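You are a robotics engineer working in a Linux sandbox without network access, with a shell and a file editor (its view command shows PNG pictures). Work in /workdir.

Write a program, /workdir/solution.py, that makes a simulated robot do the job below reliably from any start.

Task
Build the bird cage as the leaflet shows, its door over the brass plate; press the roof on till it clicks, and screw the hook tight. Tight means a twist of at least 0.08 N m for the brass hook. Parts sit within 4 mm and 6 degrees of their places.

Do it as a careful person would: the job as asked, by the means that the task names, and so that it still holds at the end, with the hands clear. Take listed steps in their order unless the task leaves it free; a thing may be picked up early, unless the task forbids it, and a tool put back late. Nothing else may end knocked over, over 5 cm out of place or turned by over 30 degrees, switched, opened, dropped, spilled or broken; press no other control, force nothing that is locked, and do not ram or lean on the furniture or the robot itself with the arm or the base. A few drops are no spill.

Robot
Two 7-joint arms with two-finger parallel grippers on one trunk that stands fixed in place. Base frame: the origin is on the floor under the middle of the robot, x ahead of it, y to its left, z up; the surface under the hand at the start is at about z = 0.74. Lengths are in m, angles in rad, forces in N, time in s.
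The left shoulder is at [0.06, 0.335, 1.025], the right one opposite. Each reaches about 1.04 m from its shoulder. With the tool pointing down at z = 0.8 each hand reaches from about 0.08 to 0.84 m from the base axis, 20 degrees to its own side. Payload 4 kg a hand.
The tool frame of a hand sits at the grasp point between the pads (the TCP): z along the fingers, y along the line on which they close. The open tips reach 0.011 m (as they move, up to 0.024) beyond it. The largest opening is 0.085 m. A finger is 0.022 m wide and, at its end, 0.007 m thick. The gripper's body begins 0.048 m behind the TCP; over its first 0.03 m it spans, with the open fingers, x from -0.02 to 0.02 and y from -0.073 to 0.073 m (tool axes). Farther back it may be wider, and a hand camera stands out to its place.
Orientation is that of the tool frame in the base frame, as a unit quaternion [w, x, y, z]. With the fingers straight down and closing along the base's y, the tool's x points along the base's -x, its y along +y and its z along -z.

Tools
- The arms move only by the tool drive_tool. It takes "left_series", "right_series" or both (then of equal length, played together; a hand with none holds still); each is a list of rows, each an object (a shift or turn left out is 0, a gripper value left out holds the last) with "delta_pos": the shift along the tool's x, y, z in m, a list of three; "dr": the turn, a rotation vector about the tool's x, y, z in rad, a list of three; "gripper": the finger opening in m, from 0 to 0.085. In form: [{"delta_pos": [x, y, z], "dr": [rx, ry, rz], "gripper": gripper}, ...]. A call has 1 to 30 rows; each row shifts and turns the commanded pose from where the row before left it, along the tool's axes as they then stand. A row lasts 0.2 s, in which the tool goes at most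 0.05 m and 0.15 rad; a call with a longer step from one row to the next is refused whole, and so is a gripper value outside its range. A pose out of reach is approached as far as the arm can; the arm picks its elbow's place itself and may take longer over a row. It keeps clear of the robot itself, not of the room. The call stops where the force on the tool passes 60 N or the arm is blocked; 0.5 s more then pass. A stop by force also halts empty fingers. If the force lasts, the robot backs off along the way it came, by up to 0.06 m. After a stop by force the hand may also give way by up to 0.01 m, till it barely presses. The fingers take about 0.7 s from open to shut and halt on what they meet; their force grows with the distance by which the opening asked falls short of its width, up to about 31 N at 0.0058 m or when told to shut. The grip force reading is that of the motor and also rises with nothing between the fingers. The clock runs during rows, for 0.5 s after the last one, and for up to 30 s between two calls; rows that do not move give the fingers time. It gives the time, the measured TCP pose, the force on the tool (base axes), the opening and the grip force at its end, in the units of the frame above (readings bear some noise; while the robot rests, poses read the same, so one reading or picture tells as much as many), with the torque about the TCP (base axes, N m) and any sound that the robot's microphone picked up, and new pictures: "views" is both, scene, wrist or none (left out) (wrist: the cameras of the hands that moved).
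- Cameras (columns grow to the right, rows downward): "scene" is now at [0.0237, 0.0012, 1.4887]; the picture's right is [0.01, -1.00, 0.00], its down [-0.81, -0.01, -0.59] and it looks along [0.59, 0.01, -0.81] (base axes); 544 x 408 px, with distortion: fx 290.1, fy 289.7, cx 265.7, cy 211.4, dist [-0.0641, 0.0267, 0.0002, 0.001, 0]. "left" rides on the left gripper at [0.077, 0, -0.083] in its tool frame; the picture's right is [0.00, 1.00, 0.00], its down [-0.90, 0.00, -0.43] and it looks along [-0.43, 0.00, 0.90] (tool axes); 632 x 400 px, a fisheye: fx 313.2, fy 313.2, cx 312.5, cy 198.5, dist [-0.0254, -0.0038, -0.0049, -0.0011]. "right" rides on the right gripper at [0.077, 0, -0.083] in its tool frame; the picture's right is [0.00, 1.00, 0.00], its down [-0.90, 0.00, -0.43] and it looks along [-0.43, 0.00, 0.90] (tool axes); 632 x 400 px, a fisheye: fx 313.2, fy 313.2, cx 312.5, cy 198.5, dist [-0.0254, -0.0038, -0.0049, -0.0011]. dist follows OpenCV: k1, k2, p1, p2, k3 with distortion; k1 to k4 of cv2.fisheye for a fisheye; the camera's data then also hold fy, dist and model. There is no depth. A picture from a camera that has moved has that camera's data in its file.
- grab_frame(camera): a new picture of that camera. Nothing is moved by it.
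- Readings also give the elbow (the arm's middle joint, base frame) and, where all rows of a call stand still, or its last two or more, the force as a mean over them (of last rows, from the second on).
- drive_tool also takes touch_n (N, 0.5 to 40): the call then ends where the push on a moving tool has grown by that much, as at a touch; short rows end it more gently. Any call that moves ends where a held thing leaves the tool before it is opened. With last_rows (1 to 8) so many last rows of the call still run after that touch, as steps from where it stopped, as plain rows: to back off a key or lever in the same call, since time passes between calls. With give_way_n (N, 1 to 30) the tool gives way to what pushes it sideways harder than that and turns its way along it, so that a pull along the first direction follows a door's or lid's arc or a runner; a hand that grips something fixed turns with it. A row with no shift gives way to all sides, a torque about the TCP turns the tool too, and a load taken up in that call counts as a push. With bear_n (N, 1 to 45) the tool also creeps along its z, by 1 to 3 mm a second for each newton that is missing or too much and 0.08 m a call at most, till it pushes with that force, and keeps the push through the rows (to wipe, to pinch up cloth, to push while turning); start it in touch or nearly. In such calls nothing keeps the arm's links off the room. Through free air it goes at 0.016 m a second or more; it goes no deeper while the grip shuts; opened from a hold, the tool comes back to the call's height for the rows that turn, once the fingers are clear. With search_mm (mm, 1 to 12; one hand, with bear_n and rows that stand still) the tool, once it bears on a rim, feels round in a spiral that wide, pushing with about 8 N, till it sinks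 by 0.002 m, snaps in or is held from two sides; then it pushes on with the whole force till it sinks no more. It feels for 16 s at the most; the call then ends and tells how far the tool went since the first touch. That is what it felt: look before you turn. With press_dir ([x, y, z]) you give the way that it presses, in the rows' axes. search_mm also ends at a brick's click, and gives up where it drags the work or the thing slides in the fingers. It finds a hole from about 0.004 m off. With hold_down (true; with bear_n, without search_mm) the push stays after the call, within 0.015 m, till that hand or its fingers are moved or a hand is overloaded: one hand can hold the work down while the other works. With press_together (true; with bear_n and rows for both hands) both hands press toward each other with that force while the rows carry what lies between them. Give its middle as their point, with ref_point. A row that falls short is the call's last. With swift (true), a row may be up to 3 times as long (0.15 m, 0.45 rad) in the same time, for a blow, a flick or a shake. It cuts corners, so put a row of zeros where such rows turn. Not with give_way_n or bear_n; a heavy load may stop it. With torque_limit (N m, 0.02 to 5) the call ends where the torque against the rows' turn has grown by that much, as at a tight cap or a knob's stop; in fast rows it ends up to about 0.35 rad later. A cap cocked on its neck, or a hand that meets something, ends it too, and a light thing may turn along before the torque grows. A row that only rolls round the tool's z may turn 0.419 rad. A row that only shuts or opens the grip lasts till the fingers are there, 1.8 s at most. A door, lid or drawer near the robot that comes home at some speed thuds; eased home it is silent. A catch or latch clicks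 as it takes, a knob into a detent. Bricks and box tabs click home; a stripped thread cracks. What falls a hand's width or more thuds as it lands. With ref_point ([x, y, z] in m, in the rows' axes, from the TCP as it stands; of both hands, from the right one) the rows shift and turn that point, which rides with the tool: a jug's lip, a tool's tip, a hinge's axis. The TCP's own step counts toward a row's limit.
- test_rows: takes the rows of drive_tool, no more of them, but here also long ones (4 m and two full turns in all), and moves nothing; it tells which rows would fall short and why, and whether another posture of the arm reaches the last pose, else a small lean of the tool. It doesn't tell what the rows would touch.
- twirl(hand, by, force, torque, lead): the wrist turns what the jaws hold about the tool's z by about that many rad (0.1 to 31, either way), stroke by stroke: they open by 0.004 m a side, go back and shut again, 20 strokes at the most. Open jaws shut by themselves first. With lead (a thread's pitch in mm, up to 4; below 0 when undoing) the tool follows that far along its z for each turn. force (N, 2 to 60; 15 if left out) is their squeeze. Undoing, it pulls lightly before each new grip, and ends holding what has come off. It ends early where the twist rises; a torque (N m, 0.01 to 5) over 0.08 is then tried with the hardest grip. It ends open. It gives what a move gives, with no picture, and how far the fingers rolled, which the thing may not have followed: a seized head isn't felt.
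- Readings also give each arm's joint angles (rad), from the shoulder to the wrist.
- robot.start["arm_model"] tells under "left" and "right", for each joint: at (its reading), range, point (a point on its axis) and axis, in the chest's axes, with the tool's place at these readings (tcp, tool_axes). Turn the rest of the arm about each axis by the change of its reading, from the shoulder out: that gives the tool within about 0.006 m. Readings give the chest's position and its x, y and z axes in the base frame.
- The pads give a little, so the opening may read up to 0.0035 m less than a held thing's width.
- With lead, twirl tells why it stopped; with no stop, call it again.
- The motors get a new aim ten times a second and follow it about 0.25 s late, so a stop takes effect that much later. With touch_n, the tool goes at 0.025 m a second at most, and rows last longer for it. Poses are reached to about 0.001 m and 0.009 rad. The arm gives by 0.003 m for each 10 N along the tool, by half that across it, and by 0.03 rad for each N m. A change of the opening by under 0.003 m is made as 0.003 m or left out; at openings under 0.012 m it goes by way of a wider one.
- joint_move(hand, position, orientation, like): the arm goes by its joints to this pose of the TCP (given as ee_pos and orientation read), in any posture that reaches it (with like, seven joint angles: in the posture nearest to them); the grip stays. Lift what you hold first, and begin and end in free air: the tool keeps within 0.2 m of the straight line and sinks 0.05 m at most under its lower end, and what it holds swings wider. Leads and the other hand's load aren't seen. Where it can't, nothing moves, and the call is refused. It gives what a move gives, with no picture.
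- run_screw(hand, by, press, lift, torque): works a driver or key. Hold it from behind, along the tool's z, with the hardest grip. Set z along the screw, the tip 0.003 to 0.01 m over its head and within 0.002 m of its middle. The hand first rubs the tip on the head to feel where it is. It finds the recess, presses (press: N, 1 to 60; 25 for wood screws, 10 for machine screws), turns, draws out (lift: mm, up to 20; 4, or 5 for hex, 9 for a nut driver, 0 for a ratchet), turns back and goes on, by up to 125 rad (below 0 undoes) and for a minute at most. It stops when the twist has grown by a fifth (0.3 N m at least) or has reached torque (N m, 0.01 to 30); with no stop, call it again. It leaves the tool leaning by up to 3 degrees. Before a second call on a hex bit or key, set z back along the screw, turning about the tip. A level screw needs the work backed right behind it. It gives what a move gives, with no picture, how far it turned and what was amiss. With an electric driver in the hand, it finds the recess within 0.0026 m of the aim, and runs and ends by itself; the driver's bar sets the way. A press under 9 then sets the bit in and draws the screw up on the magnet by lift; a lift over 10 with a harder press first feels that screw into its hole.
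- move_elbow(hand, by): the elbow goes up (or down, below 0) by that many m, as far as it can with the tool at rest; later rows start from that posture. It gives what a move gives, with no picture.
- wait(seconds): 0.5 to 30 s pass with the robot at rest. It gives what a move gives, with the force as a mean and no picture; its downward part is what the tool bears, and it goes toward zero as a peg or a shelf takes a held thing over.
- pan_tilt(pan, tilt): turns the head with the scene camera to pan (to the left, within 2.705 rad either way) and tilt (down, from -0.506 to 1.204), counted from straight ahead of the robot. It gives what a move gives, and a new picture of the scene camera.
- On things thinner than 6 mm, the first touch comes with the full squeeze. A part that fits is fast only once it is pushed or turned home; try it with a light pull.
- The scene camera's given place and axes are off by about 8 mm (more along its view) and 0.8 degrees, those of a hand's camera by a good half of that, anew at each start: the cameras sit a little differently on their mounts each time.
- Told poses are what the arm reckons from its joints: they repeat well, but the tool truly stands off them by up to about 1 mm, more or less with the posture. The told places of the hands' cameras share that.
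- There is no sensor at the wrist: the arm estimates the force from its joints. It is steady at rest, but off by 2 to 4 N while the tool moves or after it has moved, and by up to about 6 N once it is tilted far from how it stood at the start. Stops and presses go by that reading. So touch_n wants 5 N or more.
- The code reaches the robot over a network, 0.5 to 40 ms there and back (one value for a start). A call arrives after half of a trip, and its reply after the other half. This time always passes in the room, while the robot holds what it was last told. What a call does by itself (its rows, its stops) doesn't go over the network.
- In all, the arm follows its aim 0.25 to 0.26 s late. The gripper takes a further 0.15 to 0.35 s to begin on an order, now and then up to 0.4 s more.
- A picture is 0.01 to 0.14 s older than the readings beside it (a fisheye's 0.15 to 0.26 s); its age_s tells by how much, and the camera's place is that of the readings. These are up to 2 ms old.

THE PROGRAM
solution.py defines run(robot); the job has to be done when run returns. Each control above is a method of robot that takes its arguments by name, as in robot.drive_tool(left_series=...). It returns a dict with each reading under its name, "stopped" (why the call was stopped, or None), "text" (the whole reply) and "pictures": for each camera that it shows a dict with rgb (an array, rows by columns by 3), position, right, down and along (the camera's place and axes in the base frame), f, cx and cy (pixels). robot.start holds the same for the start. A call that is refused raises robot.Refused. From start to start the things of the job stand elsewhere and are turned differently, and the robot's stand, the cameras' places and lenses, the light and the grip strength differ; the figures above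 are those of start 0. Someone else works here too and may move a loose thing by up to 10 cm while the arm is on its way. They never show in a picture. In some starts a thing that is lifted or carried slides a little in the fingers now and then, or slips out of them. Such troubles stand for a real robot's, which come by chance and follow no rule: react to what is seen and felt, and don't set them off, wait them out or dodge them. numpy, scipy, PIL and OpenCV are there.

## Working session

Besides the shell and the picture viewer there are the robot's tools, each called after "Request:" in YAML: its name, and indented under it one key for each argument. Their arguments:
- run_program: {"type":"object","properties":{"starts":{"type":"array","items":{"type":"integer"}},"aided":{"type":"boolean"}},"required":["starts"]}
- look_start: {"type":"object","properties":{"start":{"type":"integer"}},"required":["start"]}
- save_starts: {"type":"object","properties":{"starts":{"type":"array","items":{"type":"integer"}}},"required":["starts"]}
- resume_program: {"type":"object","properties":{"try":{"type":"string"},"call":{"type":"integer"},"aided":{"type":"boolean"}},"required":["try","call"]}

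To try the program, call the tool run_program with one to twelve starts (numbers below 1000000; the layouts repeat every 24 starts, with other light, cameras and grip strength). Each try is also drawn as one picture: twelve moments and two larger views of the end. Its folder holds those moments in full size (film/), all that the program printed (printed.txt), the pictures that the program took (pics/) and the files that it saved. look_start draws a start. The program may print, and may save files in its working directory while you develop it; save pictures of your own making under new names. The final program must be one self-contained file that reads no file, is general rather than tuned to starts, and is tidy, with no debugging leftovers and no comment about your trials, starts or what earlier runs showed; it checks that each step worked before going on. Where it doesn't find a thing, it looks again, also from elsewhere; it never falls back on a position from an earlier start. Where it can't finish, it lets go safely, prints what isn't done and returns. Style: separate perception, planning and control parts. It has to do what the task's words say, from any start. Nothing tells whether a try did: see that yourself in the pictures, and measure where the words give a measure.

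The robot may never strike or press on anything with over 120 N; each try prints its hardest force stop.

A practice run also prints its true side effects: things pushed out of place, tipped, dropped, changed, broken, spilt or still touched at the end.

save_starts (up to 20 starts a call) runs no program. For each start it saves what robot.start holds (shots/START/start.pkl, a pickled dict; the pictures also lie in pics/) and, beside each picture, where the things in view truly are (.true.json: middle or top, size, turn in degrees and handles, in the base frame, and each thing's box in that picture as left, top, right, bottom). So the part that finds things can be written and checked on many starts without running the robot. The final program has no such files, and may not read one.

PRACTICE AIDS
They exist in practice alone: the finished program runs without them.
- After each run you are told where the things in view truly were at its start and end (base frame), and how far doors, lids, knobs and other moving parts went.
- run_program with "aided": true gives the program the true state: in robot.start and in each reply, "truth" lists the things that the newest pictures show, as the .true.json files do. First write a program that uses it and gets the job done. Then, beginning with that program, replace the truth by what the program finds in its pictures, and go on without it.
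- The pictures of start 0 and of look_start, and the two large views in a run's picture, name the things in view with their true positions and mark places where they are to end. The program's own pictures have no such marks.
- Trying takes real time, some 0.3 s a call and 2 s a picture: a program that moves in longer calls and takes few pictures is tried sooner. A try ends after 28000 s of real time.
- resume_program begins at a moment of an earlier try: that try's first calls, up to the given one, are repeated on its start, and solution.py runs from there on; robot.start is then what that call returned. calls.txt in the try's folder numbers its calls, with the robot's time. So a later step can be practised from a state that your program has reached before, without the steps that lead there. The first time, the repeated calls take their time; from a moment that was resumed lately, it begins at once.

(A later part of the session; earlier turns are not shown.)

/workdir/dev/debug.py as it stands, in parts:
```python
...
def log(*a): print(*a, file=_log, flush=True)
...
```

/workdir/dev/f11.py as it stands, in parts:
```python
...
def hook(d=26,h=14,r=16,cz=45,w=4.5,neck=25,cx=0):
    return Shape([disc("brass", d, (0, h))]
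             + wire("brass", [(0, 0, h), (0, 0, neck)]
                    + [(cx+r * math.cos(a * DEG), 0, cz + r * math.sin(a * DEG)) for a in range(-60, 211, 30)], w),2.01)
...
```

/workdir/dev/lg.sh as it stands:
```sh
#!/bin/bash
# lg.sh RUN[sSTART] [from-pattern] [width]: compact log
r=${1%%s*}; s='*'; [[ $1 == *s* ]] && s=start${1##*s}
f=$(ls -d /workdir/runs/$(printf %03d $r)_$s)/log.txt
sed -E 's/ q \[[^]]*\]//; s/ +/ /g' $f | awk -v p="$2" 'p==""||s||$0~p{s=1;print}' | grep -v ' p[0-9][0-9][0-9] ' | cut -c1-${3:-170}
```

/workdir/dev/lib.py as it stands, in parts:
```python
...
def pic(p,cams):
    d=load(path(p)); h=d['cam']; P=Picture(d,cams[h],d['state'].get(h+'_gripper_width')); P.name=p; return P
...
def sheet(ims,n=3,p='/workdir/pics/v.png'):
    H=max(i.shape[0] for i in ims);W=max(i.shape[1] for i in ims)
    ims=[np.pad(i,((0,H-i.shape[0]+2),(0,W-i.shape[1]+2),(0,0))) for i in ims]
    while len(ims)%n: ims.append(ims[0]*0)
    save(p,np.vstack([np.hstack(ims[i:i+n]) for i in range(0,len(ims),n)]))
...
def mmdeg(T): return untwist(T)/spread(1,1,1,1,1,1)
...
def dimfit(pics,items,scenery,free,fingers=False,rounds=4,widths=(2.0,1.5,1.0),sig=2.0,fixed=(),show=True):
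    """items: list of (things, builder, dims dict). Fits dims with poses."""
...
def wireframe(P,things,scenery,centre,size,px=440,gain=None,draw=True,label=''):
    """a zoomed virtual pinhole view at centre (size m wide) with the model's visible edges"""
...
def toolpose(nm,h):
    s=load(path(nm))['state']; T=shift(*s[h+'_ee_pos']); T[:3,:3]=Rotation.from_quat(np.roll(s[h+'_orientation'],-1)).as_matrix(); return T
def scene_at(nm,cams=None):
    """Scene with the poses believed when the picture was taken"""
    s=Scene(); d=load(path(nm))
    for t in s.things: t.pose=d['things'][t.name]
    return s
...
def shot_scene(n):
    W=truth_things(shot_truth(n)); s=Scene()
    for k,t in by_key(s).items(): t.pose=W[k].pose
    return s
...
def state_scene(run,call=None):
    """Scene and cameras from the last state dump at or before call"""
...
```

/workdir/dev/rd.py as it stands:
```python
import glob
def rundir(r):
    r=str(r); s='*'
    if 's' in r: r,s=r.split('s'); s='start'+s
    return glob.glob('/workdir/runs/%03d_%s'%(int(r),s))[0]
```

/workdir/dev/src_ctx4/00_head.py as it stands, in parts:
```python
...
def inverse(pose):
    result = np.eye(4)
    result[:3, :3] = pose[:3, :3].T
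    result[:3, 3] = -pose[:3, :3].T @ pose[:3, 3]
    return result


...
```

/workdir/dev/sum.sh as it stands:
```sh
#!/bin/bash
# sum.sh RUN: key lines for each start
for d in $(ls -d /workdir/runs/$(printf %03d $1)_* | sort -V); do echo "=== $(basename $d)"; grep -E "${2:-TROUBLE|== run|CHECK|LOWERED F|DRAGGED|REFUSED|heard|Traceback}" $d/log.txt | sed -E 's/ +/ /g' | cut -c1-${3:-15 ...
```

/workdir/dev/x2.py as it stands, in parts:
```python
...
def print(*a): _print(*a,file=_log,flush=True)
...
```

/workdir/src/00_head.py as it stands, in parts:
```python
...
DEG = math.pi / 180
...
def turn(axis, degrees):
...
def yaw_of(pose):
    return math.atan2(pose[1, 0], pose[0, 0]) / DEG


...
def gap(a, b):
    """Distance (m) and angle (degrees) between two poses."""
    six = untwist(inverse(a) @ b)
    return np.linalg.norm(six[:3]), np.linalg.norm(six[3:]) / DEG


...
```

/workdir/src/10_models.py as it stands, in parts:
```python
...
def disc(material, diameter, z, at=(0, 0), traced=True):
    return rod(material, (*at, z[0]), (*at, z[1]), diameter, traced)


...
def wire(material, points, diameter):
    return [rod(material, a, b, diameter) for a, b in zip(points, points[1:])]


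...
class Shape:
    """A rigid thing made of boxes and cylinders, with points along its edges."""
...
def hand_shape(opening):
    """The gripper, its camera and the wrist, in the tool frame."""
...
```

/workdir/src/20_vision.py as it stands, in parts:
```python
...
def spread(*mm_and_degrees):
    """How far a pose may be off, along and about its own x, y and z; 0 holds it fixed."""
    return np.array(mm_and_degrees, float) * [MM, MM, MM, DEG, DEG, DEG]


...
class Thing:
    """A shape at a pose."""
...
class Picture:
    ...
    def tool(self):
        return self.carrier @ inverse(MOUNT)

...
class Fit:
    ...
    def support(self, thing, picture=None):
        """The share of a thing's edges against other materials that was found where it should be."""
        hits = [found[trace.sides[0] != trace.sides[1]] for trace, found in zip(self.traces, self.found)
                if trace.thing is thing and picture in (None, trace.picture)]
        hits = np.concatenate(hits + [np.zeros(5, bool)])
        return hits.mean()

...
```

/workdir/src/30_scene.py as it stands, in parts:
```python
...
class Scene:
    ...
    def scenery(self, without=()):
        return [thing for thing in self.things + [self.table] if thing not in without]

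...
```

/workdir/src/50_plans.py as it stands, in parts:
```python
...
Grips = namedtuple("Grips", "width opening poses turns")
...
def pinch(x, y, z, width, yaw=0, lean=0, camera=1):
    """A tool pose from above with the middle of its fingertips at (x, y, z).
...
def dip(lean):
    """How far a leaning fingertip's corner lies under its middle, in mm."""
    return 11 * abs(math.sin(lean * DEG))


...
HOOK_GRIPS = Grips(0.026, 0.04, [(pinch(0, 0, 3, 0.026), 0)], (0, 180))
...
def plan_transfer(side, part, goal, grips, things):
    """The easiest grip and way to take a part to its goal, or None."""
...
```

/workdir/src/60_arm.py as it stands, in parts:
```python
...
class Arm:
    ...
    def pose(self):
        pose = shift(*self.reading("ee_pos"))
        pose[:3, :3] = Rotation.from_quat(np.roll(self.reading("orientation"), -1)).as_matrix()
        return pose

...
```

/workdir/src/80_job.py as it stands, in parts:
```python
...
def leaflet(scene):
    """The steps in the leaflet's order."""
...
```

```bash
cd /workdir; ls runs/030_start7/*.pkl | tail -30 | tr '\n' ' '; ls runs/030_start7/f*.jpg | tail -16 | tr '\n' ' '; grep -n ' p[0-9][0-9][0-9] ' runs/030_start7/log.txt | tail -22; for s in 5 8; do dev/lg.sh 30s$s '== insert hook' 200 | grep -v 'FIT cage' | head -50; done
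```

```text
runs/030_start7/p160.pkl runs/030_start7/p161.pkl runs/030_start7/p162.pkl runs/030_start7/p163.pkl runs/030_start7/p164.pkl runs/030_start7/p165.pkl runs/030_start7/p166.pkl runs/030_start7/p167.pkl runs/030_start7/p168.pkl runs/030_start7/p169.pkl runs/030_start7/p170.pkl runs/030_start7/p171.pkl runs/030_start7/p172.pkl runs/030_start7/p173.pkl runs/030_start7/p174.pkl runs/030_start7/p175.pkl runs/030_start7/p176.pkl runs/030_start7/p177.pkl runs/030_start7/p178.pkl runs/030_start7/state_042.pkl runs/030_start7/state_092.pkl runs/030_start7/state_146.pkl runs/030_start7/state_225.pkl runs/030_start7/state_296.pkl runs/030_start7/state_347.pkl runs/030_start7/state_393.pkl runs/030_start7/state_434.pkl runs/030_start7/state_493.pkl runs/030_start7/state_550.pkl runs/030_start7/state_601.pkl runs/030_start7/f225_p165.jpg runs/030_start7/f226_p166.jpg runs/030_start7/f227_p168.jpg runs/030_start7/f228_p168.jpg runs/030_start7/f229_p170.jpg runs/030_start7/f230_p170.jpg runs/030_start7/f231_p172.jpg runs/030_start7/f232_p172.jpg runs/030_start7/f233_p174.jpg runs/030_start7/f234_p174.jpg runs/030_start7/f235_p176.jpg runs/030_start7/f236_p176.jpg runs/030_start7/f237_p178.jpg runs/030_start7/f238_p178.jpg runs/030_start7/f239_p178.jpg runs/030_start7/f240_p178.jpg 798:  #574 p157 left carry_over roof
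804:  #577 p158 right insert roof
805:  #579 p159 left insert roof
811:  #582 p160 right insert roof
812:  #584 p161 left insert roof
833:  #599 p162 right check roof
834:  #601 p163 left check roof
845:  #609 p164 right run hook
850:  #612 p165 right run hook
859:  #618 p166 right lift hook
868:  #624 p167 right carry_over hook
869:  #626 p168 left carry_over hook
875:  #629 p169 right insert hook
876:  #631 p170 left insert hook
882:  #634 p171 right insert hook
883:  #636 p172 left insert hook
889:  #639 p173 right insert hook
890:  #641 p174 left insert hook
896:  #644 p175 right insert hook
897:  #646 p176 left insert hook
942:  #672 p177 right check hook
943:  #674 p178 left check hook
== insert hook 
 FIT hook:0.76/0.00 cage frame:0.33/0.59 roof:0.77/0.79 | hook [-0.1 0.2 0.2 -0.1 -0.2 0.7] cage frame [0. 0. 0. 0. 0. 0.] roof [-0.2 0. 0.4 -0.2 -0. 0.2] n 816
 HOLD [-1. 1.1 3. 0.8 -2.5 0.1] 3.3s
 BRING [ 0.22 0.34 12.04 0.59 0.43 1.03]
 #639 r drive 6 {'touch_n': 9} [0.6155, -0.0204, 1.0164] F [0.3, 0.5, -0.1] [0.01, 0.03, 0.1] w 0.026 ey -0.18 t 1213.0
 FIT hook:0.83/0.00 cage frame:0.45/0.59 roof:0.79/0.78 | hook [-0.2 0. 0. -0.2 0.3 0.1] cage frame [0. 0. 0. 0. 0. 0.] roof [-0.3 0.1 0.3 -0.1 -0.1 0.2] n 812
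 HOLD [-1.1 1.2 2.7 0.6 -2.2 0.2] 3.3s
 BRING [-0.53 -0.17 0.21 0.03 0.14 -0.08]
 #644 r drive 3 {'touch_n': 9} [0.6155, -0.0201, 1.0159] F [0.8, -0.1, -1.6] [-0.01, 0.08, 0.12] w 0.026 ey -0.18 t 1219.4
 FIT hook:0.75/0.00 cage frame:0.49/0.56 roof:0.76/0.79 | hook [ 0.1 0.1 0.2 -0. 0.4 -0.4] cage frame [0. 0. 0. 0. 0. 0.] roof [-0.1 0.1 0.3 -0.1 -0. 0.5] n 804
 HOLD [-1. 1.3 2.8 0.6 -1.9 -0.2] 3.3s
 BRING [ 0.02 -0.01 0.16 0.11 -0.76 0.37]
 #649 r drive 3 {'touch_n': 9} [0.6162, -0.0203, 1.0156] F [0.2, -1.3, -1.4] [0.16, -0.15, -0.02] w 0.026 ey -0.18 t 1225.8
 FIT hook:0.81/0.00 cage frame:0.46/0.59 roof:0.76/0.79 | hook [ 0. -0.4 0.4 -0. 0.2 0.3] cage frame [0. 0. 0. 0. 0. 0.] roof [-0. 0.1 0.3 -0.1 -0. 0.5] n 814
 HOLD [-1. 0.8 3.2 0.6 -1.6 0.1] 3.2s
 #654 r drive 8 {'touch_n': 6} [0.6164, -0.0198, 1.01] F [0.5, -1.8, 0.2] [0.14, 0.17, 0.02] w 0.026 ey -0.18 t 1233.3
 >> stopped in row 8 (right hand): the force on the tool changed by as much as was asked; the commanded pose now lies on the row's line, as far along as the tool got
 #655 r drive 5 {'bear_n': 8, 'search_mm': 3, 'press_dir': [-0.034036393589785885, -0.011859955755087513, 0.9993502215744431]} [0.6141, -0.02, 1.0045] F [0.1, 0.2, -0.3] [-0.05, 0.02, -0.02] w 0.026 e
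 >> the right tool went since the first touch: [-0.0022, 0.0001, -0.0054] | stopped in row 5 (right hand): it sank and bears again, or is held from two sides; the commanded pose is now the measured on
 #656 r drive 4 {'bear_n': 1, 'press_dir': [-0.034036393589785885, -0.011859955755087513, 0.9993502215744431]} [0.6141, -0.02, 1.0045] F [-0.1, 0.2, 1.7] [-0.06, 0.02, -0.03] w 0.026 ey -0.18 t 1248.8
 #657 r drive 1 {'touch_n': 6} [0.6141, -0.02, 1.0045] F [0.1, 0.3, 2.0] [-0.06, 0.02, -0.03] w 0.026 ey -0.18 t 1249.5
 LOWERED True [-1.88 0.09 -2.42 -0.5 -0.27 0.31]
 #658 r drive 1 [0.6141, -0.0199, 1.0023] F [0.1, 0.7, -0.2] [-0.07, 0.04, -0.04] w 0.0405 ey -0.18 t 1250.6
 #659 r drive 3 [0.6137, -0.0212, 1.0001] F [1.0, 0.1, 0.6] [-0.05, 0.21, 0.02] w 0.0399 ey -0.18 t 1251.7
 #660 l drive 5 [0.6011, 0.1458, 1.0821] F [-0.5, 0.6, 1.9] [0.34, -0.05, 0.12] w 0.0848 ey 0.39 t 1253.2
 #661 l drive 1 [0.6008, 0.1455, 1.1203] F [-1.0, -0.7, 1.3] [0.36, 0.04, 0.2] w 0.0848 ey 0.39 t 1253.9
 #662 l joint 0 [0.3301, 0.3795, 1.1406] F [0.7, 1.6, -1.5] [-0.03, 0.03, -0.06] w 0.0848 ey 0.33 t 1259.4
 #663 r twirl 0 {'by': 15, 'force': 15, 'torque': 0.18, 'lead': 1.0} [0.6153, -0.0201, 0.998] F [1.0, -0.2, -0.7] [0.11, 0.15, 0.07] w 0.0393 ey -0.14 t 1321.8
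 >> fingers rolled: 14.992 | strokes: 6
 #664 r twirl 0 {'by': 15, 'force': 15, 'torque': 0.18, 'lead': 1.0} [0.6149, -0.021, 0.9955] F [-0.4, 0.7, -0.2] [-0.14, -0.09, 0.01] w 0.0393 ey -0.15 t 1395.6
 >> fingers rolled: 14.992 | strokes: 6
 #665 r twirl 0 {'by': 15, 'force': 15, 'torque': 0.18, 'lead': 1.0} [0.6146, -0.0203, 0.9962] F [1.4, 0.6, -1.8] [-0.05, 0.13, 0.03] w 0.0396 ey -0.18 t 1453.2
 >> fingers rolled: 7.313 | strokes: 5 | stopped: the twist at the wrist rose to the torque asked for
 #666 r twirl 0 {'by': 15, 'force': 15, 'torque': 0.18, 'lead': 1.0} [0.6144, -0.02, 0.9964] F [0.3, 0.0, -1.4] [-0.04, -0.01, 0.0] w 0.0381 ey -0.18 t 1466.2
 >> fingers rolled: 0.297 | strokes: 2 | stopped: the twist at the wrist rose to the torque asked for
 #667 r drive 1 [0.6144, -0.02, 0.9964] F [0.3, -0.1, -1.2] [-0.03, 0.0, 0.0] w 0.0852 ey -0.18 t 1467.5
 #668 r drive 5 [0.6135, -0.0203, 1.0369] F [0.0, 1.0, -0.8] [-0.1, 0.12, -0.03] w 0.0852 ey -0.17 t 1469.0
TROUBLE the robot refused joint_move: it found no way there; nothing moved #669
 REFUSED the robot refused joint_move: it found no way there; nothing moved {'position': array([0.55, 0.15, 1.03]), 'orientation': array([ 0.44, 0.52, -0.37, 0.63]), 'like': array([-0.41, 0.93, -0.22,
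 #670 l joint 0 [0.5196, 0.1153, 1.082] F [0.4, 0.6, 1.6] [0.15, 0.21, 0.05] w 0.0848 ey 0.38 t 1475.0
 #671 l drive 3 [0.5523, 0.0677, 1.0665] F [0.4, 1.6, 1.2] [-0.02, 0.21, -0.1] w 0.0848 ey 0.38 t 1476.3
== check hook 
 FIT hook:0.57/0.53 cage frame:0.35/0.81 | hook [-0. -0.6 0.6 0. -0.6 0. ] cage frame [0. 0. 0. 0. 0. 0.] n 190
 FIT hook:0.55/0.54 cage frame:0.35/0.81 | hook [ 0.1 -0.6 0.5 -0.1 -0.9 0. ] cage frame [0. 0. 0. 0. 0. 0.] n 188
 FIT hook:0.55/0.50 cage frame:0.35/0.81 | hook [ 0.1 -0.8 0.7 -0.7 -0.3 1.8] cage frame [0. 0. 0. 0. 0. 0.] n 188
 CHECK hook [-0. -0.57 0.56 0.05 -0.56 0.01] (0.6152 -0.0208 0.9719 y-0.31 t0.62)
 #676 l drive 5 [0.5193, 0.1148, 1.0823] F [0.4, 0.3, 0.5] [0.18, 0.17, -0.09] w 0.0848 ey 0.38 t 1483.8
 #677 l joint 0 [0.3302, 0.3799, 1.1403] F [-0.1, 1.2, -1.0] [0.04, -0.18, -0.13] w 0.0848 ey 0.33 t 1489.8
 #678 r drive 2 [0.6003, -0.0286, 1.0751] F [1.2, -0.3, -1.4] [0.08, 0.28, -0.05] w 0.0852 ey -0.18 t 1490.8
 #679 r joint 0 [0.3293, -0.3797, 1.1401] F [0.5, -0.1, -0.3] [0.1, 0.06, -0.08] w 0.0852 ey -0.33 t 1494.5
== insert hook 
 FIT hook:0.75/0.00 cage frame:0.41/0.76 roof:0.82/0.79 | hook [-0.6 -0.3 0.5 -0.4 0.2 -0.8] cage frame [0. 0. 0. 0. 0. 0.] roof [-0.9 0.4 0.2 -0.1 0. 0.1] n 833
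 HOLD [-1. 0.4 3.5 -0.2 -1.9 -1.3] 3.2s
 BRING [ 0.29 0. 11.36 -0.44 -0.01 0.86]
 #737 r drive 5 {'touch_n': 9} [0.6152, -0.0199, 1.0168] F [-1.4, -0.4, 1.6] [0.12, -0.12, 0.01] w 0.026 ey -0.18 t 1380.2
 FIT hook:0.76/0.00 cage frame:0.37/0.76 roof:0.77/0.78 | hook [ 0.3 -0.1 -0. 0.3 0. 1. ] cage frame [0. 0. 0. 0. 0. 0.] roof [-0.9 0.5 0.1 -0.1 0. 0.2] n 824
 HOLD [-0.8 0.3 3.5 0.2 -1.9 -0.3] 3.3s
 BRING [ 0.13 0.54 0.5 0.36 0.1 -1.17]
 #742 r drive 4 {'touch_n': 9} [0.6148, -0.0201, 1.0166] F [-1.6, -0.4, 0.4] [0.07, -0.04, 0.02] w 0.026 ey -0.18 t 1386.8
 FIT hook:0.73/0.00 cage frame:0.30/0.76 roof:0.77/0.80 | hook [-0.2 0.2 -0.1 0.2 0. -2.5] cage frame [0. 0. 0. 0. 0. 0.] roof [-1.1 0.5 0.1 -0. -0. 0.1] n 820
 HOLD [-0.9 0.5 3.5 0.3 -1.9 -2.9] 3.3s
 BRING [-0.34 0.01 -0.15 0.04 0.01 2.3 ]
 #747 r drive 5 {'touch_n': 9} [0.6157, -0.0199, 1.0167] F [-1.9, 0.5, 1.4] [-0.09, -0.15, 0.05] w 0.026 ey -0.18 t 1393.8
 FIT hook:0.76/0.00 cage frame:0.40/0.76 roof:0.76/0.79 | hook [ 0.2 0.1 -0.5 0.2 -0. 1.1] cage frame [0. 0. 0. 0. 0. 0.] roof [-0.9 0.4 0.1 -0. 0. 0.2] n 820
 HOLD [-0.7 0.6 2.9 0.5 -1.9 -1.7] 3.4s
 BRING [ 0.84 0.23 0.82 0.34 -0.04 -0.6 ]
 #752 r drive 3 {'touch_n': 9} [0.6144, -0.0206, 1.0157] F [-0.7, 1.1, 1.2] [-0.12, -0.05, 0.02] w 0.026 ey -0.18 t 1400.4
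 #753 r drive 8 {'touch_n': 6} [0.6145, -0.0203, 1.0095] F [-3.0, 0.3, 1.6] [-0.05, -0.34, 0.08] w 0.026 ey -0.18 t 1402.7
 >> stopped in row 8 (right hand): the force on the tool changed by as much as was asked; the commanded pose now lies on the row's line, as far along as the tool got
 #754 r drive 5 {'bear_n': 8, 'search_mm': 3, 'press_dir': [-0.03209697861400865, -0.007548467317295506, 0.9994562544729066]} [0.6123, -0.0196, 1.004] F [-1.1, -0.8, 2.3] [0.15, -0.08, 0.08] w 0.026 e
 >> the right tool went since the first touch: [-0.0023, 0.0008, -0.0055] | stopped in row 5 (right hand): it sank and bears again, or is held from two sides; the commanded pose is now the measured on
 #755 r drive 4 {'bear_n': 1, 'press_dir': [-0.03209697861400865, -0.007548467317295506, 0.9994562544729066]} [0.6122, -0.0195, 1.0053] F [-1.7, -0.4, 0.8] [0.16, -0.25, 0.06] w 0.026 ey -0.18 t 1420.
 #756 r drive 2 {'touch_n': 6} [0.612, -0.0195, 1.0041] F [-2.1, 0.3, 1.7] [0.05, -0.26, 0.08] w 0.026 ey -0.18 t 1421.6
 LOWERED True [-2.51 0.2 -2.37 -0.49 -0.71 0.2 ]
 #757 r drive 1 [0.6123, -0.0195, 1.0028] F [-2.7, 0.7, 1.7] [-0.03, -0.33, 0.04] w 0.04 ey -0.18 t 1422.7
 #758 r drive 4 [0.6119, -0.0203, 1.0008] F [-0.4, 0.6, 1.6] [-0.05, 0.01, -0.05] w 0.04 ey -0.18 t 1424.0
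 #759 l drive 5 [0.5994, 0.1464, 1.0817] F [-2.1, 0.5, -0.4] [-0.31, -0.14, 0.23] w 0.0852 ey 0.39 t 1426.3
 #760 l drive 1 [0.5993, 0.1459, 1.1203] F [-2.8, 0.0, -1.5] [-0.47, -0.02, 0.13] w 0.0852 ey 0.39 t 1427.2
 #761 l joint 0 [0.3306, 0.3799, 1.1401] F [-0.9, 2.0, 0.0] [-0.47, -0.03, -0.24] w 0.0852 ey 0.33 t 1432.6
 #762 r twirl 0 {'by': 15, 'force': 15, 'torque': 0.18, 'lead': 1.0} [0.6141, -0.0203, 0.9995] F [-1.3, 0.4, 0.4] [0.0, -0.26, 0.08] w 0.0392 ey -0.14 t 1494.9
 >> fingers rolled: 14.992 | strokes: 6
 #763 r twirl 0 {'by': 15, 'force': 15, 'torque': 0.18, 'lead': 1.0} [0.6148, -0.0195, 0.9982] F [-0.4, 1.4, 1.2] [-0.17, -0.01, 0.1] w 0.0392 ey -0.14 t 1554.5
 >> fingers rolled: 12.566 | strokes: 5
 #764 r twirl 0 {'by': 15, 'force': 15, 'torque': 0.18, 'lead': 1.0} [0.6142, -0.0196, 0.9973] F [-0.4, 0.7, -0.5] [-0.01, -0.08, 0.06] w 0.0392 ey -0.19 t 1619.6
 >> fingers rolled: 10.228 | strokes: 6 | stopped: the twist at the wrist rose to the torque asked for
 #765 r twirl 0 {'by': 15, 'force': 15, 'torque': 0.18, 'lead': 1.0} [0.6143, -0.0199, 0.9973] F [-2.0, -0.1, 1.4] [0.06, -0.21, 0.1] w 0.0392 ey -0.18 t 1633.8
 >> fingers rolled: 0.349 | strokes: 2 | stopped: the twist at the wrist rose to the torque asked for
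 #766 r drive 1 [0.6143, -0.0199, 0.9973] F [-2.1, -0.1, 1.4] [0.06, -0.22, 0.1] w 0.0852 ey -0.18 t 1635.3
 #767 r drive 4 [0.6137, -0.0197, 1.0372] F [-1.9, 0.0, -0.6] [-0.03, -0.21, 0.07] w 0.0852 ey -0.18 t 1636.8
TROUBLE the robot refused joint_move: it found no way there; nothing moved #768
 REFUSED the robot refused joint_move: it found no way there; nothing moved {'position': array([0.55, 0.15, 1.03]), 'orientation': array([ 0.44, 0.52, -0.37, 0.63]), 'like': array([-0.41, 0.93, -0.22,
 #769 l joint 0 [0.5524, 0.1498, 1.0356] F [-1.8, 0.3, -0.8] [-0.17, 0.32, 0.07] w 0.0852 ey 0.42 t 1641.3
 #770 l drive 3 [0.5728, 0.0934, 1.0355] F [-3.5, -0.2, -1.6] [-0.41, -0.05, 0.31] w 0.0852 ey 0.40 t 1642.4
== check hook 
 FIT hook:0.60/0.60 cage frame:0.45/0.79 | hook [-0.8 -0.4 1. 0.2 0.2 -0. ] cage frame [0. 0. 0. 0. 0. 0.] n 156
 FIT hook:0.63/0.67 cage frame:0.36/0.79 | hook [-0.8 -0.5 0.7 0.1 0.7 0.2] cage frame [0. 0. 0. 0. 0. 0.] n 153
 FIT hook:0.62/0.71 cage frame:0.36/0.79 | hook [-0.8 -0.7 0.9 -0.5 1.5 -3.3] cage frame [0. 0. 0. 0. 0. 0.] n 156
 CHECK hook [-0.77 -0.67 0.87 -0.48 1.48 -3.33] (0.6138 -0.0210 0.9720 y-3.20 t1.49)
 #775 l drive 5 [0.5517, 0.15, 1.0362] F [-3.8, -0.1, -1.4] [-0.29, 0.09, 0.29] w 0.0852 ey 0.42 t 1650.5
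 #776 l drive 1 [0.5521, 0.1503, 1.0756] F [-3.3, -0.6, -2.1] [-0.51, 0.11, 0.2] w 0.0852 ey 0.41 t 1651.2
```

```bash
cd /workdir; cat > dev/t1.py <<'E'
exec(open('/workdir/dev/lib.py').read())
ims=[]
for run,a,b,c in [('30s7','p165','p166','p175')]:
    s,cams=state_scene(run)
    for nm in (a,b,c):
        P=pic(f'{run}/{nm}',cams); sc=scene_at(f'{run}/{nm}')
        if nm!=a:
            best=min((P.tool@inverse(turn('z',y)@HOOK_GRIPS.poses[0][0]) for y in (0,180)),key=lambda T:gap(T,sc.hook.pose)[1])
            sc.hook.pose=best
        hand=Thing('h',P.pads,P.tool)
        ims.append(wireframe(P,[sc.hook,hand],sc.scenery()+[hand],sc.hook.pose[:3,3]+(0,0,.025),0.10,px=520))
    for nm in ('p168','p176'):
        P=pic(f'{run}/{nm}',cams); sc=scene_at(f'{run}/{nm}'); T=toolpose(f'{run}/{nm}','right')
        sc.hook.pose=min((T@inverse(turn('z',y)@HOOK_GRIPS.poses[0][0]) for y in (0,180)),key=lambda T:gap(T,sc.hook.pose)[1])
        hand=Thing('h',hand_shape(0.026),T)
        ims.append(wireframe(P,[sc.hook,hand,sc.roof],sc.scenery()+[hand],sc.hook.pose[:3,3]+(0,0,.015),0.13,px=520))
    P=pic(f'{run}/p178',cams); ims.append(wireframe(P,[],[],np.array([.615,-.02,.98]),0.16,px=520))
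sheet(ims,3)
E
python3 dev/t1.py
```

```text
(no output)
```

View /workdir/pics/v.png

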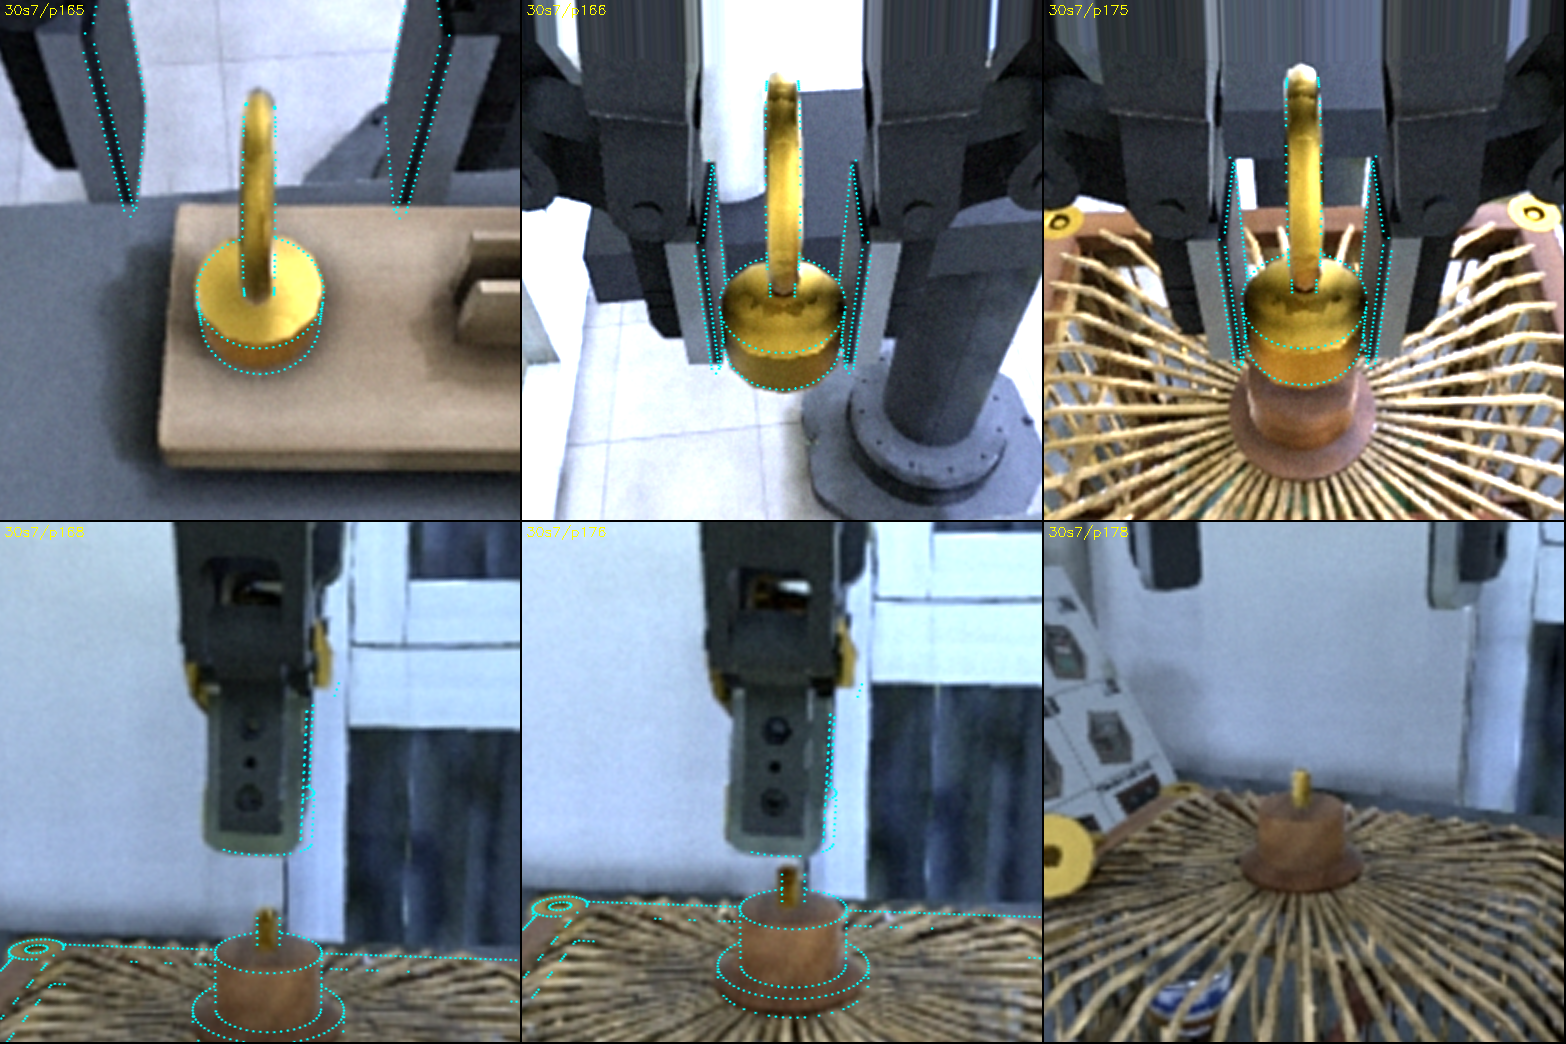

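```bash
cd /workdir; cat > dev/t1.py <<'E'
exec(open('/workdir/dev/lib.py').read())
def hook(D=26,h=13,w=5,R=16.1,zc=44.5):
    return Shape([disc("brass", D, (0, h))]
             + wire("brass", [(0, 0, h), (0, 0, 26)]
                    + [(R * math.cos(a * DEG), 0, zc + R * math.sin(a * DEG)) for a in range(-60, 211, 30)], w),
             spacing=3)
for run in ['28s0','28s1','30s5','30s7','30s8']:
    s,cams=state_scene(run)
    L=open(rundir(run)+'/log.txt').read()
    import re
    names=re.findall(r'(p\d+) right (?:run|lift|insert) hook',L)
    P0=pic(f'{run}/{names[1]}',cams); s0=scene_at(f'{run}/{names[1]}')
    for nm in names[2:4]:
        P=pic(f'{run}/{nm}',cams); sc=scene_at(f'{run}/{nm}')
        sc.hook.pose=min((P.tool@inverse(turn('z',y)@HOOK_GRIPS.poses[0][0]) for y in (0,180)),key=lambda T:gap(T,sc.hook.pose)[1])
        nom=sc.hook.pose
        print(run,nm,end=' ')
        f=dimfit([P],[([sc.hook],hook,dict(D=26,h=13,w=5,R=16.1,zc=44.5))],sc.scenery(),{sc.hook:spread(1,1,0.1,.3,.3,3)},sig=1.5)
        print('    ',mmdeg(inverse(nom)@sc.hook.pose),f.support(sc.hook))
E
python3 dev/t1.py
```

```text
28s0 p180 D=26.2(0.3) h=11.9(0.4) w=4.7(0.2) R=16.2(1.4) zc=44.3(1.3)  rms 0.35
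     [ 0.09  0.04 -0.    0.1   0.09  0.14] 0.875
28s0 p185 D=25.7(0.4) h=12.7(0.6) w=4.7(0.2) R=16.2(1.4) zc=44.4(1.3)  rms 0.4
     [ 0.34  0.01 -0.   -0.06  0.01 -0.59] 0.8333333333333334
28s1 p285 D=25.8(0.3) h=12.0(0.4) w=4.6(0.2) R=16.1(1.4) zc=44.6(1.4)  rms 0.31
     [ 0.31 -0.1  -0.    0.08  0.06  1.05] 0.8222222222222222
28s1 p294 D=25.5(0.4) h=13.2(0.5) w=4.4(0.2) R=16.1(1.4) zc=44.7(1.4)  rms 0.41
     [ 0.73 -0.13 -0.01 -0.1  -0.05  5.57] 0.7674418604651163
30s5 p166 D=25.7(0.3) h=12.0(0.4) w=4.7(0.2) R=16.3(1.5) zc=44.6(1.5)  rms 0.39
     [-0.35  0.02  0.    0.17  0.06 -0.32] 0.8888888888888888
30s5 p169 D=25.7(0.4) h=12.4(0.6) w=4.3(0.2) R=16.2(1.5) zc=44.5(1.5)  rms 0.41
     [-0.17  0.04  0.    0.19  0.04 -0.33] 0.7692307692307693
30s7 p166 D=26.2(0.3) h=12.1(0.4) w=4.8(0.2) R=15.9(1.4) zc=44.2(1.3)  rms 0.42
     [ 0.51  0.04 -0.01  0.2   0.08  0.25] 0.8913043478260869
30s7 p169 D=26.0(0.4) h=12.3(0.6) w=4.5(0.2) R=16.0(1.4) zc=44.4(1.3)  rms 0.37
     [ 0.72  0.18 -0.01  0.2   0.03  0.58] 0.8222222222222222
30s8 p196 D=25.8(0.3) h=11.9(0.4) w=4.4(0.2) R=16.1(1.5) zc=44.5(1.4)  rms 0.34
     [ 0.42  0.14 -0.01 -0.05  0.06  0.59] 0.8604651162790697
30s8 p199 D=25.7(0.4) h=12.2(0.6) w=4.2(0.2) R=16.1(1.4) zc=44.4(1.4)  rms 0.34
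     [ 0.56  0.15 -0.    0.05  0.05  1.16] 0.7894736842105263
```

```bash
cd /workdir; cat dev/p1.py; cat dev/g1.py | head -50; dev/sum.sh 30 '== run .*cup|CHECK .*cup' 
```

```text
exec(open('/workdir/dev/lib.py').read()); exec(open('/workdir/dev/truth.py').read())
import time
def desc(p,part):
    if p is None: return 'NONE'
    g=p.grip; lean=math.degrees(math.acos(-g[2,2]))
    return 'c%.1f u%.0f l%.0f%s%s'%(p.cost,g[0,3]/MM,lean,'^' if g[2,0]>=0 else 'v','L'*p.long_way)
for s in map(int,sys.argv[1:]):
    W=truth_things(shot_truth(s)); F=W['frame'].pose; print('== layout',s,'rack',W['rack'].pose[:2,3],yaw_of(W['rack'].pose).__round__(),end=' ')
    def do(k,goal,grips):
        side='left' if W[k].pose[1,3]>0 else 'right'
        t=time.time(); p=plan_transfer(side,W[k],goal,grips,list(W.values())); W[k].pose=goal; return k+' '+desc(p,W[k])
    o=[do('pan',F@shift(z=RECESS),PAN_GRIPS)]
    seats={W['side1']:grille_seat(F,90),W['side2']:grille_seat(F,-90),W['back']:grille_seat(F,180)}
    old=W['rack'].pose; riders=[W[k] for k in('rack','front','side1','side2','back')]
    def drag(price):
        t=time.time(); stops=plan_drag('left',W['rack'],W['front'],[t for t in W.values() if t not in riders],price)
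        if stops is None: print('NO DRAG %.1fs'%(time.time()-t),end=' '); return False
        new=stops[-1]; print('->',round(yaw_of(stops[1])),(new[:2,3]*1000).round(),round(yaw_of(new)),'%.1fs'%(time.time()-t),end=' ')
        D=new@inverse(W['rack'].pose)
        for t in riders: t.pose=D@t.pose
        return True
    for i,(t,g) in enumerate(seats.items()):
        p=plan_transfer('left',t,g,GRILLE_GRIPS,list(W.values()))
        if p is None or p.cost>20:
            for n in range(3,i,-1):
                if drag(reach_price('left',W['rack'],dict(list(seats.items())[i:n]),[t for t in W.values() if t not in riders])): break
        o+=[do(t.name,g,GRILLE_GRIPS)]; riders.remove(t)
    drag(home_price(old)); print()
    B=W['back'].pose
    o+=[do('cup1',B@shift(*(RING*(1,1,1)-(0,0,9))*MM),CUP_GRIPS),do('cup2',B@shift(*(RING*(-1,1,1)-(0,0,9))*MM),CUP_GRIPS),
    do('perch',F@turn('z',90)@shift(z=SILL+.074),PERCH_GRIPS),do('front',grille_seat(F,0),GRILLE_GRIPS)]
    o+=[do('door',W['front'].pose@shift(0,-.0065,.016),DOOR_GRIPS),do('roof',F@shift(z=POST_TOP),ROOF_GRIPS),do('hook',F@shift(z=POST_TOP+.052),HOOK_GRIPS)]
    print('   ',' | '.join(o))
exec(open('/workdir/dev/lib.py').read())
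import re
np.set_printoptions(precision=1,linewidth=200,formatter={'float':lambda x:'%4.1f'%x})
def samples(run):
    out=[]; pics=[]; name=None; phase=None; n=0
    for l in open(rundir(run)+'/log.txt'):
        if l.startswith('== '): w=l.split(); phase=w[1]; name=' '.join(w[2:])
        m=re.match(r'\s+#(\d+) p(\d+) (\w+)',l)
        if m: pics.append(int(m[2])); call=int(m[1])
        if 'LOWERED' in l and phase=='insert' and 'grille' in name: out.append((name.strip(),pics[-2],call,'True' in l))
    return out
VAR=eval(sys.argv[1])
for run in sys.argv[2:]:
    S=samples(run); seen={}
    for name,k,call,ok in S:
        seen[name]=seen.get(name,0)+1
        if seen[name]>9: continue
        st,cams=state_scene(run,call); res=[]
        for sl in VAR:
            P=[pic(run+'/p%03d'%j,cams) for j in (k,k+1)]; s=scene_at(run+'/p%03d'%k); by={t.name:t for t in s.things}; g=by[name]
            s.holders={by[h.name]:[by[p.name] for p in ps if p.name!=name] for h,ps in st.holders.items()}
            T=toolpose(run+'/p%03d'%k,P[0].data['cam']); hand=Thing('h',P[0].pads,T); s.refit_cage(P,[hand])
            if sl:
                hold=inverse(T)@g.pose; grip=min((q for q,c in GRILLE_GRIPS.poses),key=lambda q:np.linalg.norm(untwist(hold@q)*[1,1,1,.1,.1,.1]))
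                g.pose=T@twist(untwist(hold@grip)*[1,0,1,0,1,0])@inverse(grip)
            s.sight(g,T,spread(*sl) if sl else FLAT_SLIP,P,[hand],{})
            seat=min((grille_seat(s.frame.pose,f) for f in (0,90,-90,180)),key=lambda q:gap(q,g.pose)[1])
            c=apply(inverse(seat)@g.pose,[(-.088,0,0),(.088,0,0)])/MM
            res.append('x%4.1f y%s'%(c[:,0].mean(),c[:,1])+(' h%s'%mmdeg(inverse(T)@g.pose@grip)[[1,3,5]] if sl else ''))
        print(run,name[:6],'OK ' if ok else '-- ',' | '.join(res),flush=True)
=== 030_start2
== run first seed cup right cost 9.2
== run first seed cup right cost 9.2
== run first seed cup right cost 9.2
== run first seed cup right cost 9.2
=== 030_start3
== run first seed cup right cost 8.5
== run first seed cup right cost 8.6
 CHECK first seed cup [ 0.06 0.5 -1.53 0.58 0.52 0.15] (0.6848 0.0228 0.8398 y-159.84 t0.80)
== run second seed cup right cost 8.0
== run second seed cup right cost 8.0
== run second seed cup right cost 8.0
== run second seed cup right cost 8.0
=== 030_start4
== run first seed cup right cost 8.8
 CHECK first seed cup [ 0.34 -0.13 -1.46 0.33 0.42 -0.02] (0.6846 0.0230 0.8400 y-159.90 t0.49)
== run second seed cup right cost 7.0
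== run second seed cup right cost 7.1
== run second seed cup right cost 7.1
== run second seed cup right cost 6.9
=== 030_start5
== run first seed cup right cost 8.2
== run first seed cup right cost 8.2
 CHECK first seed cup [ 0.2 -0.08 -2.47 0.59 -0.1 0.14] (0.6843 0.0220 0.8397 y-159.69 t0.55)
== run second seed cup right cost 8.3
 CHECK second seed cup [ 0.18 0.52 -1.13 0.32 -0.07 0.09] (0.6843 -0.0650 0.8405 y160.20 t0.18)
=== 030_start6
=== 030_start7
== run first seed cup right cost 9.0
 CHECK first seed cup [-0.34 1.32 -1.41 0.93 0.5 -0.19] (0.6851 0.0228 0.8406 y-160.00 t1.06)
== run second seed cup right cost 8.5
 CHECK second seed cup [ 0.01 0.23 -0.79 0.25 0.04 0.04] (0.6848 -0.0631 0.8406 y160.28 t0.21)
=== 030_start8
== run first seed cup right cost 8.3
== run first seed cup right cost 8.3
 CHECK first seed cup [ 0.37 0.56 -2.11 0.93 -0.02 -0.1 ] (0.6840 0.0226 0.8395 y-159.92 t1.10)
== run second seed cup right cost 6.8
== run second seed cup right cost 6.8
== run second seed cup right cost 6.8
 CHECK second seed cup [-0.05 0.09 -1.82 0.16 0.09 0.22] (0.6843 -0.0633 0.8396 y160.43 t0.48)
=== 030_start9
== run first seed cup right cost 9.7
== run first seed cup right cost 9.6
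== run first seed cup right cost 9.7
== run first seed cup right cost 9.6
```

```bash
cd /workdir; cat > dev/t2.py <<'E'
exec(open('/workdir/dev/lib.py').read())
def desc(p):
    if p is None: return 'NONE'
    g=p.grip; lean=math.degrees(math.acos(-g[2,2]))
    return 'c%.1f l%.0f%s%s gy%.0f'%(p.cost,lean,'^' if g[2,0]>=0 else 'v','L'*p.long_way,yaw_of(p.goal_turn))
def G(cams,leans): return Grips(0.037, 0.06, [(pinch(-5 * math.sin(lean * DEG), 0, 13.5 + dip(lean), 0.037, 0, lean, camera),(lean / 40) ** 2) for lean in leans for camera in cams], range(0, 360, 10))
for n in range(12):
    s=shot_scene(n); st=leaflet(s)
    for k in st[:4]: k.part.pose=k.seat()
    o=[]
    for k in st[4:6]:
        o+=[desc(plan_transfer('right',k.part,k.seat(),G(c,l),s.things)) for c,l in (((1,-1),(35,45,55)),((-1,),(25,35,45,55)))]; k.part.pose=k.seat()
    print(n,' | '.join(o),flush=True)
E
OMP_NUM_THREADS=1 python3 dev/t2.py
```

```text
0 c8.7 l35^ gy110 | c8.7 l35^ gy110 | c8.8 l35^ gy70 | c8.8 l35^ gy70
1 c8.7 l35^ gy110 | c8.7 l35^ gy110 | c8.5 l45^ gy70 | c8.5 l45^ gy70
2 c8.6 l35^ gy110 | c8.6 l35^ gy110 | c7.0 l45^ gy70 | c7.0 l45^ gy70
3 c8.6 l35^ gy110 | c8.6 l35^ gy110 | c7.1 l45v gy70 | c7.1 l45^ gy70
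4 c8.8 l35^ gy110 | c8.8 l35^ gy110 | c7.3 l45v gy70 | c7.5 l45^ gy70
5 c8.6 l35^ gy110 | c8.6 l35^ gy110 | c7.1 l45^ gy70 | c7.1 l45^ gy70
6 c8.7 l35^ gy110 | c8.7 l35^ gy110 | c7.5 l45v gy70 | c7.7 l45^ gy70
7 c8.6 l35^ gy110 | c8.6 l35^ gy110 | c8.6 l45^ gy70 | c8.6 l45^ gy70
8 c8.6 l35^ gy110 | c8.6 l35^ gy110 | c7.0 l45v gy70 | c7.0 l45^ gy70
9 c8.6 l35^ gy110 | c8.6 l35^ gy110 | c7.0 l45v gy70 | c7.0 l45^ gy70
10 c8.7 l35^ gy110 | c8.7 l35^ gy110 | c7.1 l45^ gy70 | c7.1 l45^ gy70
11 c8.6 l35^ gy110 | c8.6 l35^ gy110 | c8.5 l45^ gy70 | c8.5 l45^ gy70
```

```bash
cd /workdir; for r in 028_start0 028_start1 030_start5 030_start7 030_start8; do echo $r; awk '/^== (run|drag)/{name=$0; want=1} want&&/FIT/{print name " :: " $0; want=0}' runs/$r/log.txt | sed -E 's/ +/ /g; s/\|.*\]//' | cut -c1-120; done | head -70
```

```text
028_start0
== run floor pan left cost 3.4 :: FIT floor pan:0.88  n 135
== run first side grille left cost 7.9 :: FIT grille rack:0.78  n 345
== drag (0.7466 0.2208 0.7400 y-91.84 t0.00) :: FIT grille rack:0.71  n 604
== run second side grille left cost 2.2 :: FIT grille rack:0.66  n 355
== run back grille left cost 7.8 :: FIT grille rack:0.81  n 305
== drag (0.7115 0.2375 0.7400 y-125.21 t0.00) :: FIT grille rack:0.88  n 109
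== run first seed cup right cost 9.6 :: FIT first seed cup:0.94  n 112
== run second seed cup right cost 11.3 :: FIT second seed cup:0.96  n 112
== run perch left cost 0.7 :: FIT perch holder:0.92  n 108
== run front grille left cost 6.3 :: FIT grille rack:0.92  n 84
== run sliding door right cost 4.0 :: FIT door holder:0.87  n 260
== run roof right cost 1.5 :: FIT roof:0.88  n 400
== run hook right cost 8.5 :: FIT door holder:0.91  n 170
028_start1
== run floor pan left cost 3.4 :: FIT floor pan:0.52  n 135
== run floor pan left cost 3.4 :: FIT floor pan:0.77  n 135
== run floor pan left cost 3.4 :: FIT floor pan:0.83  n 135
== run first side grille left cost 7.0 :: FIT grille rack:0.80  n 414
== drag (0.7603 0.2394 0.7400 y-87.87 t0.00) :: FIT grille rack:0.72  n 630
== run second side grille left cost 2.1 :: FIT grille rack:0.81  n 347
== run back grille left cost 5.4 :: FIT grille rack:0.76  n 308
== drag (0.7584 0.2369 0.7400 y-140.51 t0.00) :: FIT grille rack:0.92  n 151
== run first seed cup right cost 9.4 :: FIT first seed cup:0.94  n 112
== run second seed cup right cost 9.5 :: FIT second seed cup:0.96  n 112
== run second seed cup right cost 9.3 :: FIT second seed cup:0.96  n 112
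== run perch left cost 0.7 :: FIT perch holder:0.83  n 123
== run front grille left cost 4.8 :: FIT grille rack:0.86  n 94
== run sliding door right cost 3.5 :: FIT door holder:0.81  n 264
== run roof right cost 1.5 :: FIT roof:0.83  n 424
== run hook right cost 7.5 :: FIT door holder:0.93  n 170
030_start5
== run floor pan left cost 3.4 :: FIT floor pan:0.91  n 108
== run first side grille left cost 5.6 :: FIT grille rack:0.77  n 447
== drag (0.7769 0.2894 0.7400 y-78.93 t0.00) :: FIT grille rack:0.76  n 628
== run second side grille left cost 2.6 :: FIT grille rack:0.70  n 391
== run back grille left cost 6.1 :: FIT grille rack:0.82  n 326
== drag (0.7766 0.2875 0.7400 y-135.95 t0.00) :: FIT grille rack:0.92  n 132
== run first seed cup right cost 8.2 :: FIT first seed cup:0.89  n 42
== run first seed cup right cost 8.2 :: FIT first seed cup:0.89  n 42
== run second seed cup right cost 8.3 :: FIT second seed cup:0.90  n 45
== run perch left cost 0.8 :: FIT perch holder:0.79  n 196
== run front grille left cost 2.8 :: FIT grille rack:0.90  n 110
== run sliding door right cost 4.2 :: FIT door holder:0.87  n 263
== run roof right cost 1.5 :: FIT roof:0.87  n 303
== run hook right cost 8.1 :: FIT door holder:0.91  n 177
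030_start7
== run floor pan left cost 3.4 :: FIT floor pan:0.74  n 108
== run first side grille left cost 11.8 :: FIT grille rack:0.76  n 357
== drag (0.7496 0.2487 0.7400 y-97.80 t0.00) :: FIT grille rack:0.76  n 594
== run second side grille left cost 2.1 :: FIT grille rack:0.83  n 374
== run back grille left cost 5.6 :: FIT grille rack:0.79  n 340
== drag (0.7473 0.2452 0.7400 y-135.95 t0.00) :: FIT grille rack:0.92  n 155
== run first seed cup right cost 9.0 :: FIT first seed cup:0.89  n 42
== run second seed cup right cost 8.5 :: FIT second seed cup:0.89  n 42
== run perch left cost 0.7 :: FIT perch holder:0.76  n 191
== run front grille left cost 11.9 :: FIT grille rack:0.90  n 159
== run sliding door right cost 3.4 :: FIT door holder:0.92  n 264
== run roof right cost 1.5 :: FIT roof:0.79  n 420
== run hook right cost 8.5 :: FIT door holder:0.91  n 176
030_start8
== run floor pan left cost 3.4 :: FIT floor pan:0.92  n 108
== run first side grille left cost 12.0 :: FIT grille rack:0.79  n 330
== drag (0.7507 0.2524 0.7400 y-98.03 t0.00) :: FIT grille rack:0.78  n 581
== run second side grille left cost 2.1 :: FIT grille rack:0.73  n 361
== run back grille left cost 5.2 :: FIT grille rack:0.78  n 333
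== drag (0.7471 0.2474 0.7400 y-136.03 t0.00) :: FIT grille rack:0.86  n 123
== run first seed cup right cost 8.3 :: FIT first seed cup:0.89  n 42
== run first seed cup right cost 8.3 :: FIT first seed cup:0.89  n 42
== run second seed cup right cost 6.8 :: FIT second seed cup:0.00  n 0
```

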